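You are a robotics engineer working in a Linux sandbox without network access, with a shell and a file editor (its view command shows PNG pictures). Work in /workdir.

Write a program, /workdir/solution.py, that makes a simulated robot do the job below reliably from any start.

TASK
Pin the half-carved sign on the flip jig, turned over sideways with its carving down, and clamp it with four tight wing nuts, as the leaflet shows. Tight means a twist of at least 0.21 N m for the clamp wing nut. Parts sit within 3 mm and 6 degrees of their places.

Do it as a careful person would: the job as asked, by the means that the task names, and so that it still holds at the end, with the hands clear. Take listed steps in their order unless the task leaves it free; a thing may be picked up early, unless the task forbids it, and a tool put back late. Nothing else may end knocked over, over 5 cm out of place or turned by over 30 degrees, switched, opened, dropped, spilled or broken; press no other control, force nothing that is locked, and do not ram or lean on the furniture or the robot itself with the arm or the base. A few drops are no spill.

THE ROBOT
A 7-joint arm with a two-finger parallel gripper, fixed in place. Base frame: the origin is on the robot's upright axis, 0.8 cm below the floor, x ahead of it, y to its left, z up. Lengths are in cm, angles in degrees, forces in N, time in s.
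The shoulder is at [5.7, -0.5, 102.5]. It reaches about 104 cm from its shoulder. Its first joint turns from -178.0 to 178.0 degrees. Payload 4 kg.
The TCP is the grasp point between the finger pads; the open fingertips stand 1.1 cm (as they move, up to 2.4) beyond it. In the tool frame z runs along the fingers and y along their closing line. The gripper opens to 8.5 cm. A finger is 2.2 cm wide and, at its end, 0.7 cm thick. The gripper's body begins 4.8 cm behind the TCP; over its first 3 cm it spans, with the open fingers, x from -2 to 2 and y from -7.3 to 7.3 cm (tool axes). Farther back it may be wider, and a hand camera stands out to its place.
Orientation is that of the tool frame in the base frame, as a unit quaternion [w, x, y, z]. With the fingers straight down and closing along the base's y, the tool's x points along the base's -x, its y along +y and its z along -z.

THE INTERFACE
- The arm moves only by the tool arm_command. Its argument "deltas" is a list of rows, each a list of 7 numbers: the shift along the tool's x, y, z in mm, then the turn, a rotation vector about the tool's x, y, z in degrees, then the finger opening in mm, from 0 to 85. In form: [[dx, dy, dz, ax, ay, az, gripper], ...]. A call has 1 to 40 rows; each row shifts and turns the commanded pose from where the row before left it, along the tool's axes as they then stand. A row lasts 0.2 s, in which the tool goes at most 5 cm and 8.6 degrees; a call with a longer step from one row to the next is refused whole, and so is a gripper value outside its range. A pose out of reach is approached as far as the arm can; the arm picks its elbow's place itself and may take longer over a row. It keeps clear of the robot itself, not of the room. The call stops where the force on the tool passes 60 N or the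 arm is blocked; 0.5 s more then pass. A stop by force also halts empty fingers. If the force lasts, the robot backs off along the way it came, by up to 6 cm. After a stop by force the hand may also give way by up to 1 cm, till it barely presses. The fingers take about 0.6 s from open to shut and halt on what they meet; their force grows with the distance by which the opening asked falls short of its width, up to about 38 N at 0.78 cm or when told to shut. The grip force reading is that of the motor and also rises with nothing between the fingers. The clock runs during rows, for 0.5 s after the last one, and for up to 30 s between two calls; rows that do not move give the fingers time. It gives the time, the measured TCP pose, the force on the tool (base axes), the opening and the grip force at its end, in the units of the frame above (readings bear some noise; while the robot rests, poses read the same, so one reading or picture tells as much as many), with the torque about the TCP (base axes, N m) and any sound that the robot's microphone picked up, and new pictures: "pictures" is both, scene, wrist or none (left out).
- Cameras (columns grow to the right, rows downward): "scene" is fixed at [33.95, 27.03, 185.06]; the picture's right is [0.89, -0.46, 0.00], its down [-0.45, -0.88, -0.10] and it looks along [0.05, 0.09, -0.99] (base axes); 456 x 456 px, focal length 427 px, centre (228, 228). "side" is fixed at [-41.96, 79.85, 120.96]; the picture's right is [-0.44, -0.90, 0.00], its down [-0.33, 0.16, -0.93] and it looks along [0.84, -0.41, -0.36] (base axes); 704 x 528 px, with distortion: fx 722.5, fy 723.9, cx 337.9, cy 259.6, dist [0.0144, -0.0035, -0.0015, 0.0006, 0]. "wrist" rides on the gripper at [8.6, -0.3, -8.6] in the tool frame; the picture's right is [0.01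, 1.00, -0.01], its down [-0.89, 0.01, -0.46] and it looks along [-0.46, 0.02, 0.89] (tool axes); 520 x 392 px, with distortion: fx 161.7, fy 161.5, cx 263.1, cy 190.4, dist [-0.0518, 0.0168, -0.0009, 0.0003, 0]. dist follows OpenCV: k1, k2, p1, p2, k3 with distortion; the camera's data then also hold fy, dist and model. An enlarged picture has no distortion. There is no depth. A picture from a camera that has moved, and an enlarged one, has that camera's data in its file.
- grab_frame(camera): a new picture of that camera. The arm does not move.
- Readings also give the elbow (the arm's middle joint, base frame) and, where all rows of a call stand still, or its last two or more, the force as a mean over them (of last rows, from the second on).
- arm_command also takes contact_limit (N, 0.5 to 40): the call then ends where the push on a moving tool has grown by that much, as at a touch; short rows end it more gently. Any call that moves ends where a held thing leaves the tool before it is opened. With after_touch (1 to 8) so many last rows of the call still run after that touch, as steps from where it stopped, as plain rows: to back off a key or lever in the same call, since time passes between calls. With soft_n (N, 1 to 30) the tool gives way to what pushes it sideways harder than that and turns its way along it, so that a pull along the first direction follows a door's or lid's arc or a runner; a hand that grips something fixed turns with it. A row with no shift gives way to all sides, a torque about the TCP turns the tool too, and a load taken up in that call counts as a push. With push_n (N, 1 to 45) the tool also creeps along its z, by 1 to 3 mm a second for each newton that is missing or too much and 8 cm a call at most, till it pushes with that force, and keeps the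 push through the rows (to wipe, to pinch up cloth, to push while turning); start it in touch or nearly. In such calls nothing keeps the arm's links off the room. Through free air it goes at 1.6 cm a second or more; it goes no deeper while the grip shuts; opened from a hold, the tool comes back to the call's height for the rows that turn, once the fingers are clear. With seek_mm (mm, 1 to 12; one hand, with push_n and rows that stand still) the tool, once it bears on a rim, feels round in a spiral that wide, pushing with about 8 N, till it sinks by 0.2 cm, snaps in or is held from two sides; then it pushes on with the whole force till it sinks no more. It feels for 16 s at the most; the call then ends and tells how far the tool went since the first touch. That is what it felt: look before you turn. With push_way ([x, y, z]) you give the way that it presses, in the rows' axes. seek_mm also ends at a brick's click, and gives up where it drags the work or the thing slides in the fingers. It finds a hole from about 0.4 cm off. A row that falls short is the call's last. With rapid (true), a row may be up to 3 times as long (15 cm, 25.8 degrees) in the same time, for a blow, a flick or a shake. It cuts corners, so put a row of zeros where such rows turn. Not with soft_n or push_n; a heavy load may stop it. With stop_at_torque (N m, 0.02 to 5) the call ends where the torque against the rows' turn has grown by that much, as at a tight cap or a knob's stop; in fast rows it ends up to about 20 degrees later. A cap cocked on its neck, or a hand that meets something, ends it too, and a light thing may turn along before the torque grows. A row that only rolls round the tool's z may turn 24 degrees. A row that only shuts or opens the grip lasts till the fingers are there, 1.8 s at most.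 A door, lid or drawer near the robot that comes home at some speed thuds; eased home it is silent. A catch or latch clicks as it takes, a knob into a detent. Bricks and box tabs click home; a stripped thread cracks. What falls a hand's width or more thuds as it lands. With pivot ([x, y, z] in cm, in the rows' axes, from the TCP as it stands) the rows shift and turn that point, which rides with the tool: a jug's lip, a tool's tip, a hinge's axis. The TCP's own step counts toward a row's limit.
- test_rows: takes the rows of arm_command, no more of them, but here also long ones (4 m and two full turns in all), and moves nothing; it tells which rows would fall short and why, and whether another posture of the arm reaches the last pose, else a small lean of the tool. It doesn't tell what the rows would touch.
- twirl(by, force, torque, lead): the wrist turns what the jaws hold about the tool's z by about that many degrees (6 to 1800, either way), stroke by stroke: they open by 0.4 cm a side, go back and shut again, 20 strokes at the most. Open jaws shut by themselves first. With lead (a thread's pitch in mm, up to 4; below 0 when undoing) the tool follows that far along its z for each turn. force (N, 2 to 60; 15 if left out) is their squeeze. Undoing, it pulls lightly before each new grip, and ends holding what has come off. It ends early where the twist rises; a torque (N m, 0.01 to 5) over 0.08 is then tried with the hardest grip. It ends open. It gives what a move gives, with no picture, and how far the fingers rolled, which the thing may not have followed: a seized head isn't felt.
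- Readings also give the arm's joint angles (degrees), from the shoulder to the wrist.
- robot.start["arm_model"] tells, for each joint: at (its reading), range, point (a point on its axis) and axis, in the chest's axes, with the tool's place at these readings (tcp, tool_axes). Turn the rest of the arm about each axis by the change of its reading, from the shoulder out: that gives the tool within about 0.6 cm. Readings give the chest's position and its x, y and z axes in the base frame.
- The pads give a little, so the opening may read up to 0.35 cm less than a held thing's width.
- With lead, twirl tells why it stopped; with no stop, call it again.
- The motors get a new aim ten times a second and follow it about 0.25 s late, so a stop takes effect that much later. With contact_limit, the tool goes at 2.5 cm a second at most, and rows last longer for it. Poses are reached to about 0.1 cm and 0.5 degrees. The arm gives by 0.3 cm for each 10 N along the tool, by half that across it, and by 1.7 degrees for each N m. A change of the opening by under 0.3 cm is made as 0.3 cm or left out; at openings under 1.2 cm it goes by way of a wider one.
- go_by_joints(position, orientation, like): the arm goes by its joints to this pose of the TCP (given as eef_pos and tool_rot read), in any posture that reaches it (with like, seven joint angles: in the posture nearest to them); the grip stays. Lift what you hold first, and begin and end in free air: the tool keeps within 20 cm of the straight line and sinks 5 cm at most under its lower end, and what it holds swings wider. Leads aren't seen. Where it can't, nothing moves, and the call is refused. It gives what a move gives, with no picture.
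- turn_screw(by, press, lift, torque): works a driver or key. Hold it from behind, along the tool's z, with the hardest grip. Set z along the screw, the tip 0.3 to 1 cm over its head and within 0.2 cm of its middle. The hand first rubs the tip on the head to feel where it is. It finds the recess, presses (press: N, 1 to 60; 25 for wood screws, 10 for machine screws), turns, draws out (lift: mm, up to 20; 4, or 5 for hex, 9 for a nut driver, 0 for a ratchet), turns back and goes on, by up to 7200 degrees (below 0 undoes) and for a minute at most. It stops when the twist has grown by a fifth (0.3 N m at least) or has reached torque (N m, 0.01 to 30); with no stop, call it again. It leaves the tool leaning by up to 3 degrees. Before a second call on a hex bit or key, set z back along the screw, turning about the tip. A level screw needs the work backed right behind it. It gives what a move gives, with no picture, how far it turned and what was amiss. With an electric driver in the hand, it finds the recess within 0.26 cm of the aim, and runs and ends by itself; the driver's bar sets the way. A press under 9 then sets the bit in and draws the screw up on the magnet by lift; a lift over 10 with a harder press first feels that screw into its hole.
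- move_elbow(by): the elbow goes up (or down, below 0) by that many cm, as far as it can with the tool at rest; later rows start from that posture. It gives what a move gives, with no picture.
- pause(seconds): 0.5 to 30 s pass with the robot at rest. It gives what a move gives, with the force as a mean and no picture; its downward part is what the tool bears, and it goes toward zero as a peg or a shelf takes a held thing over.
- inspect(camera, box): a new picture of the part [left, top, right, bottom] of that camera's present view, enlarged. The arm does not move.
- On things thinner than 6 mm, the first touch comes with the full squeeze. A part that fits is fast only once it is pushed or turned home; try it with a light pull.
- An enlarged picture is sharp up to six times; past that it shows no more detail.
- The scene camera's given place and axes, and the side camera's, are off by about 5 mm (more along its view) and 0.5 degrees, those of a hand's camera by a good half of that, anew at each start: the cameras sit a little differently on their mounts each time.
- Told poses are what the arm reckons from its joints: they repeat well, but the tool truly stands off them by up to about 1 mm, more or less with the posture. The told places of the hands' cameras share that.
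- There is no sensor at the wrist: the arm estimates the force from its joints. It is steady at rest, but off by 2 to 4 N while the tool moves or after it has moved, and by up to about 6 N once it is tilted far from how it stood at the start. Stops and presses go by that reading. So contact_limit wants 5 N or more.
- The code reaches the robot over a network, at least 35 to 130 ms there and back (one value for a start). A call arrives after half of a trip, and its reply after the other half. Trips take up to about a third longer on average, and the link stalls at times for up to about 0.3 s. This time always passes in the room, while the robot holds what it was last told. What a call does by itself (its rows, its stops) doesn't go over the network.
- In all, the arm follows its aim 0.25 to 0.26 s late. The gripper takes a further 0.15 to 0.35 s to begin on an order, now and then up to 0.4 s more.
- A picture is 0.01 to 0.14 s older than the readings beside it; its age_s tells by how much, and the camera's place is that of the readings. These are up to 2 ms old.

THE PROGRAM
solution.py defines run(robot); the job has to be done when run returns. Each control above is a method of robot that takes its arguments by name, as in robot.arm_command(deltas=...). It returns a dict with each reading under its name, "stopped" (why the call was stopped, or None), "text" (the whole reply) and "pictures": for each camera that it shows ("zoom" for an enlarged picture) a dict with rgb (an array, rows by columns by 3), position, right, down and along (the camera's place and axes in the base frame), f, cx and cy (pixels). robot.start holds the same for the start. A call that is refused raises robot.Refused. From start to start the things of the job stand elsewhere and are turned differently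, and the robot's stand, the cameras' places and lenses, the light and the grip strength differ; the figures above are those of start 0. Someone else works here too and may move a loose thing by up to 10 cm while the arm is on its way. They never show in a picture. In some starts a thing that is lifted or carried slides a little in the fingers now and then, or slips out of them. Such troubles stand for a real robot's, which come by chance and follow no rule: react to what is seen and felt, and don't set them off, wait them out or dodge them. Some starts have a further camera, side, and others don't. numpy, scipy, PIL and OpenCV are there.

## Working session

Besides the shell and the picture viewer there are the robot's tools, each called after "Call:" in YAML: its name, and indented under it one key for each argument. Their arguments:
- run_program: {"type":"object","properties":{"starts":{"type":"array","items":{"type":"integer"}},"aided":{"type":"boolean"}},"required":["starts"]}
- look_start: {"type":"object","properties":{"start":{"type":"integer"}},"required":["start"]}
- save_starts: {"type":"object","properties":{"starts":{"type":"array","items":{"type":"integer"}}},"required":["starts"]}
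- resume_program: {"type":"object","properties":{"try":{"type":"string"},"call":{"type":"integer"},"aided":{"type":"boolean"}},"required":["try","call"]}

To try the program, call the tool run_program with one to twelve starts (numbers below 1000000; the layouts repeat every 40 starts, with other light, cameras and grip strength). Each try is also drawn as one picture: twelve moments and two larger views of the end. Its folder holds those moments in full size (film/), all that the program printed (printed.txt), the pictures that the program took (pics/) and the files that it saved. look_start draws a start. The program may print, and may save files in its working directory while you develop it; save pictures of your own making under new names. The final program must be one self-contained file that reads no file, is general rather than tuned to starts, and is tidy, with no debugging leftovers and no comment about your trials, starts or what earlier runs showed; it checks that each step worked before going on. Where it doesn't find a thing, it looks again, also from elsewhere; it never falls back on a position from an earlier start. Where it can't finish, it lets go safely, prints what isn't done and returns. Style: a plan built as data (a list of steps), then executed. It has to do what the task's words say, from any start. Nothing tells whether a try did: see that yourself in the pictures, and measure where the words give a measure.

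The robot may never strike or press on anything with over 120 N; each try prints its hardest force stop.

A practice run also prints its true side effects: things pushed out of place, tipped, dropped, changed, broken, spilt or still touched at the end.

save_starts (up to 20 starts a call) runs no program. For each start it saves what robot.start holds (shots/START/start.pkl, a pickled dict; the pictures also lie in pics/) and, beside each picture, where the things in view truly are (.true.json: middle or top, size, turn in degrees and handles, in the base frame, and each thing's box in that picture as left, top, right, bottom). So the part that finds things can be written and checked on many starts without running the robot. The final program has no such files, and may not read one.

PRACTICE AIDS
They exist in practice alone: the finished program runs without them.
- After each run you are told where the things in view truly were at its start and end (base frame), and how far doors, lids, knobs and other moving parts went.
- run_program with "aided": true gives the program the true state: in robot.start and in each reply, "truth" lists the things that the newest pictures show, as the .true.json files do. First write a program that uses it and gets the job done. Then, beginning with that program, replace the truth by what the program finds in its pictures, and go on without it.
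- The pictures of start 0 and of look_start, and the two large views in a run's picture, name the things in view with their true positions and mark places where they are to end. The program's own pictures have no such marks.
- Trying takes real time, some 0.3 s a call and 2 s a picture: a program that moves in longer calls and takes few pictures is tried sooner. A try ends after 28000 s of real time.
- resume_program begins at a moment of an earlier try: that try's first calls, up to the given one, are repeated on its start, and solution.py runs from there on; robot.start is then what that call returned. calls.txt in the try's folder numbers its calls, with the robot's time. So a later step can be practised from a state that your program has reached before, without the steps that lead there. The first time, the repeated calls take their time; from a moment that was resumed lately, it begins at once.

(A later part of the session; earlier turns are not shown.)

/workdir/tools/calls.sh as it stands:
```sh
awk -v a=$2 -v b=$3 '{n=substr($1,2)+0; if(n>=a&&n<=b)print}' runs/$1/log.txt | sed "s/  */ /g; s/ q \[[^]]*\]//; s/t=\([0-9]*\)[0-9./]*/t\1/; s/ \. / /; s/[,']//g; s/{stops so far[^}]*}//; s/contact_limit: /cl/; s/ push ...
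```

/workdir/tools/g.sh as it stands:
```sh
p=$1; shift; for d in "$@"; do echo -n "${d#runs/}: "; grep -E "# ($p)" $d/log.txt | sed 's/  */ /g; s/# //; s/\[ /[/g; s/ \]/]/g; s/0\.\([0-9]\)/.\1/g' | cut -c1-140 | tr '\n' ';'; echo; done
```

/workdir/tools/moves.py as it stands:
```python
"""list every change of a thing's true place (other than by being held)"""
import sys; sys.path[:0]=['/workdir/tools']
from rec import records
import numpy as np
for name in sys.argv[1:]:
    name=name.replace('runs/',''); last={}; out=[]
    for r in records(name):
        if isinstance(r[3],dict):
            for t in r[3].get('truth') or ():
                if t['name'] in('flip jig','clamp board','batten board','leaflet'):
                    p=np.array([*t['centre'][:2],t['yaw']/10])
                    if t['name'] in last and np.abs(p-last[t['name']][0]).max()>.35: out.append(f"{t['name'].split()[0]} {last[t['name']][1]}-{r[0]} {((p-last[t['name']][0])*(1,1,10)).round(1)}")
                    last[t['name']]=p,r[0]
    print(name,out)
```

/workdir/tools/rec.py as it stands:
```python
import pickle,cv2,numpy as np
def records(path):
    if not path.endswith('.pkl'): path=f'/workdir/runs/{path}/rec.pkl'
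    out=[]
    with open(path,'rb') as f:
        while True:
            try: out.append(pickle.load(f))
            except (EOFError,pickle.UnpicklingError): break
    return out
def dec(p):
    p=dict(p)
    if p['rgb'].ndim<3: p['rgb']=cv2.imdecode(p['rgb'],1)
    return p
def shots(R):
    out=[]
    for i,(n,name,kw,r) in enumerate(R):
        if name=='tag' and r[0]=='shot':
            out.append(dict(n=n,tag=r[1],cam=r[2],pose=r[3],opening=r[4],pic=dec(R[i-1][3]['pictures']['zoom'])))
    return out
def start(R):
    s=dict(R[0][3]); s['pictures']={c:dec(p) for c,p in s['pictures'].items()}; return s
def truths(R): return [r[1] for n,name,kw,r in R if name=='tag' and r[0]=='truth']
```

Call:
run_program:
  starts: [84,89,91,92,93,94,95,96,97,98,99,122]
  aided: true

```text
start 84: the program ran to its end; ended at 1295 s after 711 calls; force stops 0; side effects: none; picture: runs/032_start84/film.png
truly, at the start (base frame, cm): flip jig middle [41.4, 38.4, 79.4], turned -54.0 degrees; half-carved sign middle [26.0, 65.4, 81.0], turned -152.0 degrees; dowel pin middle [46.5, 15.9, 77.6], turned -35.0 degrees; dowel pin middle [52.0, 7.9, 77.6], turned 18.0 degrees; toe clamp middle [51.4, 31.1, 76.5], turned 19.0 degrees; toe clamp middle [63.4, 14.0, 77.8], turned -72.0 degrees; toe clamp middle [76.9, 22.9, 76.2], turned 69.0 degrees; toe clamp middle [72.3, 17.6, 77.8], turned -17.0 degrees; clamp wing nut middle [43.6, 22.4, 76.4], turned -148.0 degrees; clamp wing nut middle [63.9, 25.4, 77.5], turned -85.0 degrees; clamp wing nut middle [67.7, 22.8, 77.5], turned 10.0 degrees; clamp wing nut middle [53.5, 3.5, 77.5], turned 62.0 degrees; clamp board middle [58.6, 18.3, 75.8], turned -56.0 degrees
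truly, at the end (base frame, cm): flip jig middle [41.2, 38.4, 79.4], turned -54.0 degrees; half-carved sign middle [41.3, 38.4, 81.6], turned 126.0 degrees; dowel pin middle [35.5, 34.3, 81.6], turned -5.0 degrees; dowel pin middle [47.0, 42.6, 81.6], turned 51.0 degrees; toe clamp middle [52.4, 41.4, 82.0], turned -54.0 degrees; toe clamp middle [47.6, 48.1, 82.0], turned -55.0 degrees; toe clamp middle [34.9, 28.8, 82.0], turned 126.0 degrees; toe clamp middle [30.0, 35.4, 82.0], turned 125.0 degrees; clamp wing nut middle [34.9, 28.8, 83.8], turned 145.0 degrees; clamp wing nut middle [47.6, 48.1, 83.8], turned -33.0 degrees; clamp wing nut middle [30.1, 35.4, 83.8], turned -33.0 degrees; clamp wing nut middle [52.4, 41.4, 83.8], turned 134.0 degrees; clamp board middle [58.6, 18.3, 75.8], turned -56.0 degrees; batten board middle [28.1, 64.4, 77.6], turned -63.0 degrees; leaflet middle [70.3, 54.6, 88.2], turned -63.0 degrees
put on clamp 3: a part is no longer where it was measured
The sign is pinned and clamped.

start 89: the program ran to its end; ended at 1367 s after 707 calls; force stops 0; side effects: none; picture: runs/032_start89/film.png
truly, at the start (base frame, cm): flip jig middle [26.3, 54.1, 77.8], turned -35.0 degrees; half-carved sign middle [6.4, 68.0, 79.7], turned -105.0 degrees; dowel pin middle [38.2, 34.5, 76.1], turned 179.0 degrees; dowel pin middle [45.7, 29.1, 76.1], turned 43.0 degrees; toe clamp middle [43.3, 47.6, 76.2], turned -37.0 degrees; toe clamp middle [60.1, 36.4, 75.6], turned -178.0 degrees; toe clamp middle [50.3, 52.3, 76.2], turned -9.0 degrees; toe clamp middle [62.7, 44.4, 76.2], turned -18.0 degrees; clamp wing nut middle [38.9, 30.3, 75.9], turned -13.0 degrees; clamp wing nut middle [48.1, 40.9, 75.9], turned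 15.0 degrees; clamp wing nut middle [52.4, 29.7, 75.9], turned 158.0 degrees; clamp wing nut middle [52.9, 40.3, 75.9], turned -6.0 degrees; clamp board middle [48.2, 40.6, 74.4], turned -36.0 degrees
truly, at the end (base frame, cm): flip jig middle [26.3, 54.1, 77.8], turned -36.0 degrees; half-carved sign middle [26.3, 54.1, 79.9], turned 145.0 degrees; dowel pin middle [30.2, 59.6, 79.9], turned -152.0 degrees; dowel pin middle [22.4, 48.6, 79.9], turned 87.0 degrees; toe clamp middle [35.4, 60.2, 80.2], turned -36.0 degrees; toe clamp middle [29.1, 64.8, 80.2], turned -36.0 degrees; toe clamp middle [17.1, 48.0, 80.2], turned 144.0 degrees; toe clamp middle [23.4, 43.4, 80.2], turned 144.0 degrees; clamp wing nut middle [23.5, 43.5, 81.9], turned -86.0 degrees; clamp wing nut middle [17.1, 48.0, 81.9], turned -74.0 degrees; clamp wing nut middle [35.4, 60.2, 81.9], turned 93.0 degrees; clamp wing nut middle [29.0, 64.7, 81.9], turned -82.0 degrees; clamp board middle [48.2, 40.6, 74.4], turned -36.0 degrees; batten board middle [5.4, 67.6, 76.3], turned -16.0 degrees; leaflet middle [49.4, 71.7, 86.8], turned -34.0 degrees
The sign is pinned and clamped.

start 91: the program ran to its end; ended at 1374 s after 692 calls; force stops 0; side effects: none; picture: runs/032_start91/film.png
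truly, at the start (base frame, cm): flip jig middle [32.4, 38.5, 78.5], turned 133.0 degrees; half-carved sign middle [17.8, 54.7, 80.3], turned -69.0 degrees; dowel pin middle [40.7, 17.7, 76.7], turned 165.0 degrees; dowel pin middle [47.6, 11.3, 76.7], turned -37.0 degrees; toe clamp middle [43.8, 28.2, 76.9], turned 97.0 degrees; toe clamp middle [54.2, 16.7, 76.9], turned 86.0 degrees; toe clamp middle [65.2, 35.1, 75.1], turned 104.0 degrees; toe clamp middle [64.8, 21.6, 76.9], turned 42.0 degrees; clamp wing nut middle [52.1, 35.4, 76.5], turned 19.0 degrees; clamp wing nut middle [50.6, 24.5, 76.5], turned 153.0 degrees; clamp wing nut middle [46.3, 18.8, 76.5], turned -65.0 degrees; clamp wing nut middle [59.1, 10.3, 74.8], turned 66.0 degrees; batten board middle [16.3, 56.1, 76.9], turned -44.0 degrees
truly, at the end (base frame, cm): flip jig middle [32.5, 38.6, 78.5], turned 132.0 degrees; half-carved sign middle [32.4, 38.6, 80.6], turned -48.0 degrees; dowel pin middle [37.5, 43.2, 80.6], turned -173.0 degrees; dowel pin middle [27.3, 33.9, 80.6], turned 11.0 degrees; toe clamp middle [42.8, 42.7, 81.0], turned -47.0 degrees; toe clamp middle [27.3, 28.6, 81.0], turned 132.0 degrees; toe clamp middle [22.0, 34.5, 81.0], turned 132.0 degrees; toe clamp middle [37.5, 48.5, 81.0], turned -48.0 degrees; clamp wing nut middle [27.4, 28.6, 82.7], turned 61.0 degrees; clamp wing nut middle [42.9, 42.7, 82.7], turned -124.0 degrees; clamp wing nut middle [22.1, 34.5, 82.7], turned 73.0 degrees; clamp wing nut middle [37.5, 48.6, 82.7], turned -120.0 degrees; leaflet middle [55.5, 63.8, 87.4], turned -46.0 degrees; batten board middle [16.3, 56.1, 76.9], turned -44.0 degrees; clamp board middle [51.6, 22.5, 75.0], turned -43.0 degrees
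The sign is pinned and clamped.

start 92: the program ran to its end; ended at 1325 s after 727 calls; force stops 0; side effects: none; picture: runs/032_start92/film.png
truly, at the start (base frame, cm): flip jig middle [43.9, 33.8, 77.4], turned -37.0 degrees; half-carved sign middle [28.8, 55.5, 79.5], turned 54.0 degrees; dowel pin middle [47.7, 7.7, 75.6], turned -148.0 degrees; dowel pin middle [54.6, 1.4, 75.6], turned -166.0 degrees; toe clamp middle [58.7, 18.7, 75.8], turned -59.0 degrees; toe clamp middle [65.5, 14.9, 75.8], turned -52.0 degrees; toe clamp middle [74.1, 14.8, 75.8], turned 115.0 degrees; toe clamp middle [65.6, -0.1, 74.6], turned 140.0 degrees; clamp wing nut middle [49.5, 16.6, 75.5], turned 35.0 degrees; clamp wing nut middle [44.3, 9.8, 75.5], turned 163.0 degrees; clamp wing nut middle [60.3, 4.2, 75.5], turned -161.0 degrees; clamp wing nut middle [73.2, 7.8, 73.7], turned -65.0 degrees; clamp board middle [58.5, 12.6, 73.9], turned -43.0 degrees; batten board middle [28.8, 57.6, 76.0], turned -37.0 degrees; leaflet middle [76.4, 41.8, 86.3], turned -52.0 degrees
truly, at the end (base frame, cm): flip jig middle [43.9, 33.8, 77.4], turned -37.0 degrees; half-carved sign middle [43.9, 33.8, 79.5], turned 143.0 degrees; dowel pin middle [48.0, 39.2, 79.5], turned -114.0 degrees; dowel pin middle [39.8, 28.4, 79.5], turned -126.0 degrees; toe clamp middle [53.4, 39.7, 79.8], turned -36.0 degrees; toe clamp middle [34.5, 28.0, 79.8], turned 143.0 degrees; toe clamp middle [40.8, 23.2, 79.8], turned 143.0 degrees; toe clamp middle [47.1, 44.4, 79.8], turned -35.0 degrees; clamp wing nut middle [47.0, 44.3, 81.5], turned 42.0 degrees; clamp wing nut middle [34.5, 28.0, 81.5], turned 40.0 degrees; clamp wing nut middle [53.3, 39.6, 81.5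], turned -152.0 degrees; clamp wing nut middle [40.7, 23.2, 81.5], turned -152.0 degrees; clamp board middle [58.5, 12.6, 73.9], turned -43.0 degrees; batten board middle [28.8, 57.6, 76.0], turned -37.0 degrees; leaflet middle [76.4, 41.8, 86.3], turned -52.0 degrees
The sign is pinned and clamped.

start 93: the program ran to its end; ended at 1217 s after 651 calls; force stops 0; side effects: none; picture: runs/032_start93/film.png
truly, at the start (base frame, cm): flip jig middle [35.6, 36.2, 77.4], turned -44.0 degrees; half-carved sign middle [25.1, 58.6, 79.4], turned 12.0 degrees; dowel pin middle [43.7, 19.2, 75.7], turned -58.0 degrees; dowel pin middle [49.7, 12.4, 75.7], turned -10.0 degrees; toe clamp middle [53.0, 30.6, 75.9], turned -134.0 degrees; toe clamp middle [60.6, 23.4, 75.9], turned 34.0 degrees; toe clamp middle [75.0, 26.5, 74.1], turned 50.0 degrees; toe clamp middle [69.7, 15.1, 74.1], turned 82.0 degrees; clamp wing nut middle [43.4, 22.4, 75.5], turned -13.0 degrees; clamp wing nut middle [50.4, 27.2, 75.5], turned 102.0 degrees; clamp wing nut middle [55.5, 11.0, 75.5], turned -98.0 degrees; clamp wing nut middle [66.1, 26.5, 75.5], turned 72.0 degrees; batten board middle [25.5, 61.5, 76.0], turned -27.0 degrees
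truly, at the end (base frame, cm): flip jig middle [35.6, 36.3, 77.4], turned -44.0 degrees; half-carved sign middle [35.7, 36.3, 79.4], turned 136.0 degrees; dowel pin middle [31.0, 31.5, 79.4], turned -39.0 degrees; dowel pin middle [40.2, 41.1, 79.4], turned 34.0 degrees; toe clamp middle [39.9, 46.2, 79.8], turned -43.0 degrees; toe clamp middle [25.9, 31.6, 79.8], turned 136.0 degrees; toe clamp middle [31.4, 26.3, 79.8], turned 136.0 degrees; toe clamp middle [45.4, 40.9, 79.8], turned -43.0 degrees; clamp wing nut middle [31.5, 26.3, 81.4], turned -30.0 degrees; clamp wing nut middle [45.4, 40.9, 81.4], turned 153.0 degrees; clamp wing nut middle [39.8, 46.2, 81.4], turned -9.0 degrees; clamp wing nut middle [25.9, 31.6, 81.4], turned 171.0 degrees; clamp board middle [54.6, 22.8, 74.0], turned -48.0 degrees; batten board middle [25.5, 61.5, 76.0], turned -27.0 degrees
The sign is pinned and clamped.

start 94: the program ran to its end; ended at 1468 s after 800 calls; force stops 0; side effects: none; picture: runs/032_start94/film.png
truly, at the start (base frame, cm): flip jig middle [51.3, 39.6, 79.1], turned -136.0 degrees; half-carved sign middle [28.3, 53.8, 80.7], turned 123.0 degrees; dowel pin middle [50.5, 11.9, 77.3], turned -63.0 degrees; dowel pin middle [56.1, 4.2, 77.3], turned -126.0 degrees; toe clamp middle [63.1, 21.7, 77.5], turned -118.0 degrees; toe clamp middle [78.6, 7.5, 75.7], turned -8.0 degrees; toe clamp middle [78.0, 23.6, 75.7], turned 11.0 degrees; toe clamp middle [63.9, 13.9, 77.5], turned -118.0 degrees; clamp wing nut middle [46.5, 13.4, 77.2], turned -109.0 degrees; clamp wing nut middle [53.6, 10.9, 77.2], turned -67.0 degrees; clamp wing nut middle [61.5, -3.6, 75.4], turned 130.0 degrees; clamp wing nut middle [66.2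, 0.5, 75.4], turned -166.0 degrees; clamp board middle [62.3, 14.6, 75.6], turned -54.0 degrees
truly, at the end (base frame, cm): flip jig middle [51.2, 39.6, 79.1], turned -136.0 degrees; half-carved sign middle [51.2, 39.6, 81.3], turned 44.0 degrees; dowel pin middle [56.1, 34.6, 81.3], turned -49.0 degrees; dowel pin middle [46.4, 44.6, 81.3], turned -82.0 degrees; toe clamp middle [46.7, 50.0, 81.6], turned 44.0 degrees; toe clamp middle [61.5, 34.7, 81.6], turned -136.0 degrees; toe clamp middle [40.9, 44.4, 81.6], turned 44.0 degrees; toe clamp middle [55.7, 29.2, 81.6], turned -136.0 degrees; clamp wing nut middle [46.7, 50.0, 83.4], turned -151.0 degrees; clamp wing nut middle [55.7, 29.2, 83.4], turned -178.0 degrees; clamp wing nut middle [41.0, 44.4, 83.4], turned 31.0 degrees; clamp wing nut middle [61.4, 34.8, 83.4], turned -177.0 degrees; batten board middle [27.9, 56.4, 77.4], turned -79.0 degrees; leaflet middle [72.9, 56.4, 88.0], turned -52.0 degrees; clamp board middle [62.3, 14.5, 75.6], turned -54.0 degrees
put on clamp 2: a part is no longer where it was measured
The sign is pinned and clamped.

start 95: the program ran to its end; ended at 1333 s after 704 calls; force stops 0; side effects: none; picture: runs/032_start95/film.png
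truly, at the start (base frame, cm): flip jig middle [44.9, 44.7, 78.5], turned 143.0 degrees; half-carved sign middle [25.0, 57.8, 80.2], turned -42.0 degrees; dowel pin middle [52.1, 23.4, 76.8], turned 116.0 degrees; dowel pin middle [58.4, 17.0, 76.8], turned 80.0 degrees; toe clamp middle [58.9, 36.5, 77.0], turned -121.0 degrees; toe clamp middle [68.7, 12.4, 75.3], turned -62.0 degrees; toe clamp middle [66.7, 39.1, 77.0], turned -180.0 degrees; toe clamp middle [76.7, 19.0, 75.3], turned -4.0 degrees; clamp wing nut middle [63.3, 30.5, 76.7], turned -153.0 degrees; clamp wing nut middle [56.7, 30.3, 76.7], turned 124.0 degrees; clamp wing nut middle [63.0, 20.1, 76.7], turned 146.0 degrees; clamp wing nut middle [69.0, 24.7, 76.7], turned -90.0 degrees; batten board middle [24.3, 60.2, 77.0], turned -50.0 degrees
truly, at the end (base frame, cm): flip jig middle [45.0, 44.7, 78.5], turned 143.0 degrees; half-carved sign middle [45.0, 44.7, 80.5], turned -37.0 degrees; dowel pin middle [48.9, 49.9, 80.5], turned 137.0 degrees; dowel pin middle [41.1, 39.5, 80.5], turned 119.0 degrees; toe clamp middle [35.9, 38.9, 80.9], turned 143.0 degrees; toe clamp middle [54.0, 50.3, 80.9], turned -37.0 degrees; toe clamp middle [42.0, 34.5, 80.9], turned 143.0 degrees; toe clamp middle [48.0, 55.0, 80.9], turned -37.0 degrees; clamp wing nut middle [48.0, 54.9, 82.5], turned -135.0 degrees; clamp wing nut middle [36.0, 39.0, 82.5], turned -133.0 degrees; clamp wing nut middle [42.0, 34.5, 82.5], turned -148.0 degrees; clamp wing nut middle [54.0, 50.3, 82.5], turned 32.0 degrees; batten board middle [24.3, 60.2, 77.0], turned -50.0 degrees; leaflet middle [78.8, 57.0, 87.6], turned -43.0 degrees; clamp board middle [62.6, 27.5, 75.2], turned -45.0 degrees
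The sign is pinned and clamped.

start 96: the program ran to its end; ended at 1169 s after 655 calls; force stops 0; side effects: none; picture: runs/032_start96/film.png
truly, at the start (base frame, cm): flip jig middle [39.3, 31.3, 77.6], turned 109.0 degrees; half-carved sign middle [19.9, 50.6, 80.0], turned -43.0 degrees; dowel pin middle [48.5, 9.3, 75.9], turned -58.0 degrees; dowel pin middle [53.5, 2.0, 75.9], turned 59.0 degrees; toe clamp middle [58.4, 18.5, 76.1], turned -165.0 degrees; toe clamp middle [65.2, 0.2, 74.4], turned 113.0 degrees; toe clamp middle [77.2, 8.6, 74.7], turned -142.0 degrees; toe clamp middle [57.0, 5.1, 76.1], turned 49.0 degrees; clamp wing nut middle [51.8, 11.7, 75.8], turned 8.0 degrees; clamp wing nut middle [48.4, 5.4, 75.8], turned 38.0 degrees; clamp wing nut middle [54.3, -6.3, 74.1], turned -2.0 degrees; clamp wing nut middle [72.1, 1.1, 74.1], turned 99.0 degrees; batten board middle [21.6, 50.3, 76.4], turned -49.0 degrees
truly, at the end (base frame, cm): flip jig middle [39.2, 31.3, 77.6], turned 109.0 degrees; half-carved sign middle [39.2, 31.3, 79.6], turned -71.0 degrees; dowel pin middle [45.4, 33.4, 79.6], turned -39.0 degrees; dowel pin middle [33.1, 29.2, 79.6], turned 111.0 degrees; toe clamp middle [49.7, 31.0, 79.9], turned -71.0 degrees; toe clamp middle [47.3, 38.0, 79.9], turned -71.0 degrees; toe clamp middle [31.1, 24.5, 79.9], turned 109.0 degrees; toe clamp middle [28.6, 31.6, 79.9], turned 109.0 degrees; clamp wing nut middle [31.1, 24.5, 81.5], turned 114.0 degrees; clamp wing nut middle [28.7, 31.6, 81.5], turned -65.0 degrees; clamp wing nut middle [47.3, 38.0, 81.5], turned -68.0 degrees; clamp wing nut middle [49.7, 30.9, 81.5], turned -80.0 degrees; leaflet middle [76.9, 42.5, 86.7], turned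 -48.0 degrees; batten board middle [21.6, 50.3, 76.4], turned -49.0 degrees; clamp board middle [59.5, 11.5, 74.3], turned -55.0 degrees
The sign is pinned and clamped.

start 97: the program ran to its end; ended at 1432 s after 852 calls; force stops 0; side effects: none; picture: runs/032_start97/film.png
truly, at the start (base frame, cm): flip jig middle [39.0, 32.7, 77.5], turned -56.0 degrees; half-carved sign middle [21.0, 52.9, 79.4], turned 108.0 degrees; dowel pin middle [45.8, 12.1, 75.9], turned 75.0 degrees; dowel pin middle [51.6, 5.7, 75.9], turned -145.0 degrees; toe clamp middle [54.7, 22.8, 76.0], turned -136.0 degrees; toe clamp middle [72.9, 11.9, 74.4], turned -90.0 degrees; toe clamp middle [76.0, 20.7, 74.4], turned -126.0 degrees; toe clamp middle [66.2, 8.1, 75.2], turned 26.0 degrees; clamp wing nut middle [47.8, 10.2, 75.7], turned 67.0 degrees; clamp wing nut middle [54.8, 14.0, 75.7], turned 89.0 degrees; clamp wing nut middle [61.4, 14.9, 75.7], turned -105.0 degrees; clamp wing nut middle [59.8, 2.6, 74.1], turned 41.0 degrees; clamp board middle [56.1, 15.7, 74.3], turned -48.0 degrees; leaflet middle [61.7, 50.8, 86.7], turned -39.0 degrees; batten board middle [22.2, 55.2, 76.1], turned -51.0 degrees
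truly, at the end (base frame, cm): flip jig middle [38.9, 32.8, 77.5], turned -56.0 degrees; half-carved sign middle [38.9, 32.8, 79.4], turned 124.0 degrees; dowel pin middle [44.1, 36.3, 79.4], turned 170.0 degrees; dowel pin middle [33.7, 29.2, 79.4], turned -116.0 degrees; toe clamp middle [44.8, 41.1, 79.8], turned -56.0 degrees; toe clamp middle [48.9, 35.1, 79.8], turned -56.0 degrees; toe clamp middle [33.1, 24.3, 79.8], turned 124.0 degrees; toe clamp middle [29.0, 30.3, 79.8], turned 124.0 degrees; clamp wing nut middle [48.9, 35.1, 81.3], turned -171.0 degrees; clamp wing nut middle [29.0, 30.4, 81.3], turned -163.0 degrees; clamp wing nut middle [44.8, 41.1, 81.3], turned 26.0 degrees; clamp wing nut middle [33.1, 24.4, 81.3], turned -167.0 degrees; clamp board middle [56.1, 15.7, 74.3], turned -48.0 degrees; batten board middle [22.3, 55.1, 76.1], turned -51.0 degrees; leaflet middle [61.7, 50.8, 86.7], turned -39.0 degrees
put in pin 1: the arm was stopped (stopped in row 1: the held thing left the tool; the commanded pose is now the measured one)
put in pin 1: a part is no longer where it was measured
put in pin 1: the arm fell short of a pose
put in pin 1: the hand doesn't hold the part
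The sign is pinned and clamped.

start 98: the program ran to its end; ended at 1513 s after 836 calls; force stops 0; side effects: none; picture: runs/032_start98/film.png
truly, at the start (base frame, cm): flip jig middle [38.0, 41.4, 78.3], turned -43.0 degrees; half-carved sign middle [16.9, 67.1, 80.9], turned 90.0 degrees; dowel pin middle [48.0, 21.8, 76.7], turned -3.0 degrees; dowel pin middle [54.4, 15.9, 76.7], turned -138.0 degrees; toe clamp middle [52.8, 32.7, 76.8], turned 40.0 degrees; toe clamp middle [74.2, 24.2, 75.2], turned 161.0 degrees; toe clamp middle [63.1, 35.8, 76.8], turned 105.0 degrees; toe clamp middle [68.4, 29.1, 76.8], turned 7.0 degrees; clamp wing nut middle [46.2, 17.6, 74.9], turned -52.0 degrees; clamp wing nut middle [59.7, 26.8, 76.5], turned -149.0 degrees; clamp wing nut middle [55.5, 13.0, 76.5], turned -124.0 degrees; clamp wing nut middle [61.8, 19.7, 76.5], turned -42.0 degrees; clamp board middle [58.0, 26.4, 75.1], turned -42.0 degrees
truly, at the end (base frame, cm): flip jig middle [38.0, 41.3, 78.3], turned -43.0 degrees; half-carved sign middle [38.0, 41.3, 80.3], turned 137.0 degrees; dowel pin middle [42.4, 46.1, 80.3], turned 22.0 degrees; dowel pin middle [33.7, 36.6, 80.3], turned -68.0 degrees; toe clamp middle [41.9, 51.0, 80.6], turned -43.0 degrees; toe clamp middle [28.7, 36.6, 80.6], turned 137.0 degrees; toe clamp middle [47.3, 46.0, 80.6], turned -42.0 degrees; toe clamp middle [34.2, 31.6, 80.6], turned 137.0 degrees; clamp wing nut middle [34.2, 31.6, 82.2], turned 69.0 degrees; clamp wing nut middle [41.9, 51.0, 82.2], turned -98.0 degrees; clamp wing nut middle [28.7, 36.7, 82.2], turned 82.0 degrees; clamp wing nut middle [47.3, 46.0, 82.2], turned 68.0 degrees; clamp board middle [58.0, 26.4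, 75.1], turned -42.0 degrees; batten board middle [18.0, 66.4, 77.3], turned -80.0 degrees
screw down nut 3: a part is no longer where it was measured
The sign is pinned and clamped.

start 99: the program ran to its end; ended at 1282 s after 712 calls; force stops 0; side effects: none; picture: runs/032_start99/film.png
truly, at the start (base frame, cm): flip jig middle [28.9, 46.0, 77.9], turned 137.0 degrees; half-carved sign middle [4.8, 55.2, 80.4], turned 71.0 degrees; dowel pin middle [40.2, 25.8, 76.2], turned 17.0 degrees; dowel pin middle [48.0, 20.7, 76.2], turned 85.0 degrees; toe clamp middle [52.4, 39.5, 76.4], turned -18.0 degrees; toe clamp middle [56.6, 17.2, 74.6], turned -42.0 degrees; toe clamp middle [54.8, 49.8, 74.6], turned -128.0 degrees; toe clamp middle [52.0, 27.9, 76.4], turned 92.0 degrees; clamp wing nut middle [39.9, 22.6, 76.0], turned 84.0 degrees; clamp wing nut middle [35.4, 25.3, 76.0], turned -151.0 degrees; clamp wing nut middle [63.1, 27.5, 74.3], turned -122.0 degrees; clamp wing nut middle [60.3, 33.5, 76.0], turned -127.0 degrees; clamp board middle [50.0, 32.3, 74.5], turned -33.0 degrees
truly, at the end (base frame, cm): flip jig middle [28.9, 46.0, 77.9], turned 137.0 degrees; half-carved sign middle [28.9, 46.0, 80.0], turned -43.0 degrees; dowel pin middle [24.3, 41.0, 80.0], turned 21.0 degrees; dowel pin middle [33.6, 51.0, 80.0], turned 109.0 degrees; toe clamp middle [38.8, 50.9, 80.4], turned -43.0 degrees; toe clamp middle [24.8, 35.7, 80.4], turned 137.0 degrees; toe clamp middle [33.1, 56.3, 80.4], turned -43.0 degrees; toe clamp middle [19.0, 41.1, 80.4], turned 137.0 degrees; clamp wing nut middle [19.0, 41.1, 82.1], turned -163.0 degrees; clamp wing nut middle [33.1, 56.3, 82.1], turned -180.0 degrees; clamp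 wing nut middle [24.8, 35.7, 82.1], turned -3.0 degrees; clamp wing nut middle [38.8, 50.9, 82.1], turned 3.0 degrees; leaflet middle [46.4, 74.1, 86.9], turned -41.0 degrees; batten board middle [5.6, 56.5, 76.7], turned -45.0 degrees; clamp board middle [50.0, 32.3, 74.5], turned -33.0 degrees
screw down nut 3: a part is not where it was seen
The sign is pinned and clamped.

start 122: the program ran to its end; ended at 1198 s after 669 calls; force stops 0; side effects: none; picture: runs/032_start122/film.png
truly, at the start (base frame, cm): flip jig middle [42.6, 46.7, 78.2], turned -50.0 degrees; half-carved sign middle [22.7, 56.4, 80.1], turned -16.0 degrees; dowel pin middle [49.6, 23.3, 76.5], turned 3.0 degrees; dowel pin middle [56.7, 17.4, 76.5], turned -148.0 degrees; toe clamp middle [53.9, 36.0, 76.7], turned 60.0 degrees; toe clamp middle [60.2, 14.3, 76.7], turned 19.0 degrees; toe clamp middle [64.4, 37.1, 76.7], turned -89.0 degrees; toe clamp middle [66.5, 26.3, 76.7], turned -136.0 degrees; clamp wing nut middle [52.6, 21.5, 76.4], turned 78.0 degrees; clamp wing nut middle [47.9, 26.4, 76.4], turned -174.0 degrees; clamp wing nut middle [68.4, 18.4, 74.6], turned -173.0 degrees; clamp wing nut middle [73.3, 23.6, 74.6], turned 29.0 degrees; batten board middle [23.3, 59.0, 76.8], turned -35.0 degrees; clamp board middle [60.0, 28.6, 74.8], turned -40.0 degrees
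truly, at the end (base frame, cm): flip jig middle [42.6, 46.6, 78.2], turned -50.0 degrees; half-carved sign middle [42.6, 46.6, 80.3], turned 130.0 degrees; dowel pin middle [47.7, 50.9, 80.3], turned 25.0 degrees; dowel pin middle [37.4, 42.3, 80.3], turned -78.0 degrees; toe clamp middle [47.9, 56.1, 80.7], turned -50.0 degrees; toe clamp middle [32.3, 43.0, 80.7], turned 131.0 degrees; toe clamp middle [52.9, 50.3, 80.7], turned -50.0 degrees; toe clamp middle [37.2, 37.0, 80.7], turned 130.0 degrees; clamp wing nut middle [52.9, 50.2, 82.3], turned 37.0 degrees; clamp wing nut middle [32.3, 43.0, 82.3], turned 32.0 degrees; clamp wing nut middle [37.3, 37.1, 82.3], turned 32.0 degrees; clamp wing nut middle [47.9, 56.1, 82.3], turned 32.0 degrees; clamp board middle [60.0, 28.6, 74.8], turned -40.0 degrees; batten board middle [23.3, 59.0, 76.8], turned -35.0 degrees; leaflet middle [63.3, 64.0, 87.2], turned -50.0 degrees
The sign is pinned and clamped.
```

```bash
cd /workdir && grep "# TRUE" runs/031_start87/log.txt | cut -c1-150; grep "# twists" runs/031_start87/log.txt runs/032_start97/log.txt | cut -c18-200; bash tools/g.sh "TROUBLE|CHECK pin|slid|proud|examined" runs/032_start97 | cut -c1-2200; python3 tools/moves.py runs/032* | grep -v "\[\]"; grep -h "leant" runs/032*/log.txt | wc -l; ls runs/032_start97
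```

```text
[791] # TRUE sign [0.   0.   0.63] 179 180 
[791] # TRUE pin [0.03 6.55 0.63] -117 1 
[791] # TRUE pin [ 0.05 -6.63  0.63] -165 1 
[791] # TRUE clamp [ -3.84 -10.42   0.94] 179 0 
[791] # TRUE clamp [-3.76  9.99  0.94] 0 0 
[791] # TRUE clamp [  3.77 -10.14   0.94] -179 0 
[791] # TRUE clamp [ 3.92 10.2   0.94] -3 0 
[791] # TRUE nut [-3.76  9.99  2.54] -172 0 
[791] # TRUE nut [3.84 9.97 2.54] -23 0 
[791] # TRUE nut [  3.84 -10.07   2.54] 0 0 
[791] # TRUE nut [ -3.77 -10.05   2.54] 179 0 
log.txt:[410] # twists [ 0.   -0.06  0.19 -0.19  0.17 -0.07] 10 1.11 [ 0.05 -0.01  0.03]
log.txt:[431] # twists [ 0.   -0.    0.72  0.66] 18 1.2 [ 0.08  0.   -0.02]
log.txt:[536] # twists [0.   0.42 0.55] 18 1.11 [-0.01 -0.04 -0.04]
log.txt:[648] # twists [ 0.   -0.2  -0.01  0.1   0.08  0.11] 10 1.11 [ 0.02 -0.   -0.  ]
log.txt:[663] # twists [0.   0.39 0.42 0.77] 22 1.11 [ 0.01 -0.    0.01]
log.txt:[754] # twists [ 0.    0.05 -0.09  0.04 -0.07 -0.04] 10 1.08 [ 0.01  0.01 -0.05]
log.txt:[780] # twists [0.   0.11 0.48 0.64] 18 1.17 [ 0.03 -0.02 -0.03]
log.txt:[626] # twists [0.   0.44 0.46] 18 1.2 [ 0.01 -0.08 -0.  ]
log.txt:[697] # twists [0.   0.45 0.33 0.32 0.32 0.51 0.69] 26 1.25 [-0.01 -0.02 -0.1 ]
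log.txt:[770] # twists [0.   0.38 0.24 0.21 0.42 0.46] 26 1.25 [-0.05 -0.04 -0.03]
log.txt:[841] # twists [0.   0.48 0.39] 18 1.2 [-0.05 -0.01 -0.02]
032_start97: [45] CHECK pin sc=.78 tilt=.1/0 ERR [-.05 -.07 -.15] 57;[45] CHECK pin sc=.74 tilt=.2/0 ERR [-.06 -.06 -.15] -83;[51] examined [.87 .7];[51] CHECK pin sc=.80 tilt=.1/0 ERR [-.08 .04 -.2] -89;[61] TROUBLE the arm was stopped (stopped in row 1: the held thing left the tool; the commanded pose is now the measured one);[92] CHECK pin sc=.78 tilt=.1/0 ERR [-.05 -.07 -.15] 57;[92] CHECK pin sc=.81 tilt=86.3/90 ERR [-.15 -.01 .08] 180;[99] examined [.68 .39];[99] CHECK pin sc=.54 tilt=89.0/90 ERR [.02 -.23 .04] 179;[102] TROUBLE a part is no longer where it was measured;[131] CHECK pin sc=.79 tilt=.1/0 ERR [-.05 -.07 -.15] 57;[131] CHECK pin sc=.82 tilt=9.9/90 ERR [-.03 0. -.08] 180;[138] examined [.59 .76];[138] CHECK pin sc=.67 tilt=87.6/90 ERR [-.1 -.04 -.27] -180;[163] TROUBLE the arm fell short of a pose;[197] CHECK pin sc=.79 tilt=.1/0 ERR [-.05 -.07 -.15] 57;[197] CHECK pin sc=.86 tilt=9.2/90 ERR [-.08 -.1 -.11] -0;[204] examined [.86 .61];[204] CHECK pin sc=.75 tilt=.2/0 ERR [-.03 -.01 -.13] 58;[214] TROUBLE the hand doesn't hold the part;[254] CHECK pin sc=.77 tilt=.1/0 ERR [-.07 -.05 -.15] 17;[254] CHECK pin sc=.86 tilt=9.3/90 ERR [-.07 -.1 -.12] -0;[261] examined [.86 .62];[261] CHECK pin sc=.75 tilt=.2/0 ERR [-.06 .04 -.18] 14;[293] proud -.01;[300] examined [.83 .77];[300] CHECK pin sc=.81 tilt=89.9/90 ERR [-.04 -.01 -.1] -0;[324] slid .02;[357] proud .01;[446] proud -.02;[453] examined [.92 .96];[484] examined [.93 .89];[512] examined [.9 .78];[542] examined [.9 .9];[572] examined [.58 .69];[640] examined [.7 .67];[711] examined [.72 .73];[784] examined [.72 .8];
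0
calls.txt
film
film.png
log.txt
pics
printed.txt
rec.pkl
solution.py
```

```bash
cd /workdir && bash tools/calls.sh 032_start97 55 62 150; echo; bash tools/calls.sh 032_start97 143 170 190;echo;  bash tools/calls.sh 032_start97 208 215 150; grep -E "# clamp|# tight" runs/031_start87/log.txt
```

```text
[55] arm 7 {cl7} t77 [51.52 5.79 78.63] F [-1.9 0.3 0.8] M [-0.07 -0.18 0.05] w 1.92 
[56] arm 2 {cl7} t78 [51.53 5.78 77.91] F [-1.2 0.2 1.0] M [0.01 -0.11 0.06] w 1.92 
[57] arm 2 t79 [51.51 5.73 77.92] F [-1.1 0.2 -0.1] M [-0.01 -0.06 -0.01] w 0.55 
[58] arm 5 t81 [51.53 5.74 80.44] F [-2.3 -0.5 -2.0] M [0.0 -0.17 -0.12] w 0.55 
[59] arm 4 t82 [51.45 5.8 89.88] F [-3.1 -1.2 -1.6] M [0.17 -0.38 -0.07] w 0.55 
[60] arm 11 t85 [44.13 36.26 89.77] F [-2.1 -0.9 -0.1] M [0.07 -0.28 -0.1] w 0.0 
[61] arm 2 t86 [44.05 36.26 89.14] F [-2.1 -0.7 1.3] M [0.12 -0.24 0.05] w 0.0 ! 1: the held thing left the tool; the commanded pose is 
[61] # TROUBLE the arm was stopped (! 1: the held thing left the tool; the commanded pose is now the measured one)
[61] # STATE trouble
[62] arm 2 t87 [44.06 36.27 89.17] F [-2.1 -0.8 1.0] M [0.14 -0.22 0.03] w 1.01 

[143] arm 2 {cl7} t177 [40.16 36.69 81.55] F [-0.8 -1.2 -2.6] M [0.03 -0.31 0.15] w 1.87 
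[144] arm 7 {push_n: 5} t179 [40.16 36.81 81.43] F [-1.5 -0.9 3.3] M [-0.01 -0.27 0.16] w 1.87 
[145] arm 2 t181 [40.14 36.66 81.44] F [-2.6 -2.8 4.3] M [-0.03 -0.31 0.15] w 0.55 
[146] arm 5 t182 [40.16 36.68 83.52] F [-0.3 -1.1 -2.1] M [-0.02 -0.12 -0.03] w 0.55 
[147] arm 3 t184 [40.11 36.7 89.91] F [-1.7 -0.1 -0.9] M [-0.04 -0.3 -0.2] w 0.55 
[148] arm 2 t185 [40.15 36.73 94.92] F [-1.8 -0.6 -1.9] M [0.03 -0.31 -0.15] w 0.55 
[149] REFUSED go_by_joints it found no way there; nothing moved
[150] arm 1 t186 [40.15 36.69 97.41] F [1.1 -0.6 -2.6] M [0.11 0.06 -0.16] w 0.55 
[151] REFUSED go_by_joints it found no way there; nothing moved
[152] arm 4 t188 [44.24 27.63 94.98] F [-2.3 0.5 -1.9] M [-0.21 -0.18 -0.16] w 0.55 
[153] arm 1 t188 [44.28 27.63 97.36] F [-2.1 -0.5 -2.4] M [0.02 -0.4 -0.25] w 0.55 
[154] REFUSED go_by_joints it found no way there; nothing moved
[155] arm 4 t190 [48.41 20.24 92.38] F [-2.9 0.6 -2.6] M [-0.06 -0.26 -0.28] w 0.55 
[156] arm 1 t191 [48.42 20.22 92.37] F [-3.1 0.8 -2.6] M [-0.07 -0.27 -0.3] w 0.55 
[157] arm 1 t192 [48.41 20.24 94.91] F [-2.1 -0.5 -2.7] M [0.0 -0.36 -0.32] w 0.55 
[158] REFUSED go_by_joints it found no way there; nothing moved
[159] arm 1 t192 [48.37 20.19 97.36] F [-2.4 -0.9 -1.3] M [-0.09 -0.22 -0.34] w 0.55 
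[160] REFUSED go_by_joints it found no way there; nothing moved
[161] arm 4 t195 [51.17 13.72 93.2] F [-3.0 0.0 -0.3] M [-0.07 -0.21 -0.3] w 0.55 {out of reach approached as far as the arm can: row 4 (row 4: joint 7 at its end (1 is at the shoulder); sho
[162] arm 1 t196 [51.26 13.45 93.04] F [-2.1 1.3 -1.8] M [-0.2 -0.12 -0.27] w 0.55 {out of reach approached as far as the arm can: row 1 (row 1: joint 7 at its end (1 is at the shoulder); sh
[163] arm 1 t196 [51.3 13.39 92.94] F [-2.8 1.2 -2.2] M [-0.31 -0.33 -0.38] w 0.55 {out of reach approached as far as the arm can: row 1 (row 1: joint 6 7 at its end (1 is at the shoulder); 
[163] # TROUBLE the arm fell short of a pose
[163] # STATE trouble
[164] arm 7 t198 [51.32 13.46 96.05] F [-3.9 -0.9 -2.0] M [0.11 -0.44 -0.6] w 0.55 
[165] go_ 0 t212 [53.83 3.94 94.88] F [-3.8 0.8 -0.8] M [-0.32 -0.42 -0.48] w 0.55 
[166] arm 2 t213 [53.82 3.96 89.82] F [-2.7 0.3 -2.2] M [-0.05 -0.09 -0.41] w 0.55 
[167] arm 4 t214 [53.88 3.89 79.94] F [-4.6 0.1 0.1] M [-0.26 -0.51 -0.39] w 0.55 
[168] arm 9 {cl7} t216 [53.88 3.91 77.9] F [-2.3 1.2 0.8] M [-0.25 -0.23 -0.12] w 0.55 
[169] arm 2 t218 [53.87 3.91 77.89] F [-2.3 1.5 0.1] M [-0.33 -0.22 -0.16] w 1.8 
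[170] arm 4 t219 [54.2 2.21 80.96] F [-1.0 -0.2 -1.1] M [-0.06 0.12 -0.39] w 1.8 

[208] arm 7 {cl7} t255 [45.79 12.16 78.74] F [-1.7 0.3 0.5] M [-0.07 -0.16 0.15] w 1.87 
[209] arm 2 {cl7} t255 [45.77 12.13 77.92] F [0.0 0.5 0.6] M [-0.04 0.12 0.24] w 1.87 
[210] arm 2 t257 [45.76 12.14 78.03] F [-0.4 0.7 -0.1] M [-0.07 0.05 0.24] w 0.55 
[211] arm 5 t258 [45.76 12.13 80.54] F [-2.4 -0.6 -1.7] M [0.0 -0.21 -0.17] w 0.55 
[212] arm 4 t260 [45.78 12.13 89.9] F [-1.0 -0.5 -1.6] M [-0.01 -0.07 -0.13] w 0.0 ! 4: the held thing left the tool; the commanded pose is 
[213] arm 9 t263 [44.31 36.14 89.89] F [-1.7 0.6 0.2] M [-0.12 -0.12 -0.09] w 0.0 
[214] arm 2 t265 [44.23 36.31 85.03] F [-1.5 -0.7 0.3] M [0.18 -0.08 0.07] w 0.0 
[214] # TROUBLE the hand doesnt hold the part
[214] # STATE trouble
[215] arm 2 t266 [44.23 36.32 84.92] F [-1.4 -0.8 0.4] M [0.15 -0.09 0.04] w 1.01 
[222] # clamp 0.93 [ 0.03 -0.03  0.02] [-0.12  0.06  0.18]
[252] # clamp 0.9 [-0.02 -0.1  -0.04] [0.06 0.01 0.02]
[281] # clamp 0.96 [0.07 0.01 0.01] [-0.27 -0.03  0.72]
[331] # clamp 0.95 [ 0.06 -0.01 -0.01] [ 0.08 -0.05  0.22]
[433] # tight 14 0.0
[438] # clamp 0.91 [-0.05 -0.14 -0.02] [ 0.03 -0.07 -2.33]
[538] # tight 13 0.0
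[543] # clamp 0.9 [ 0.01 -0.26 -0.01] [ 0.09 -0.22 -0.39]
[665] # tight 14 0.0
[670] # clamp 0.88 [0.05 0.07 0.03] [-0.03  0.06  0.21]
[782] # tight 14 0.0
[787] # clamp 0.92 [ 0.01  0.01 -0.05] [ 0.06 -0.42  1.11]
```

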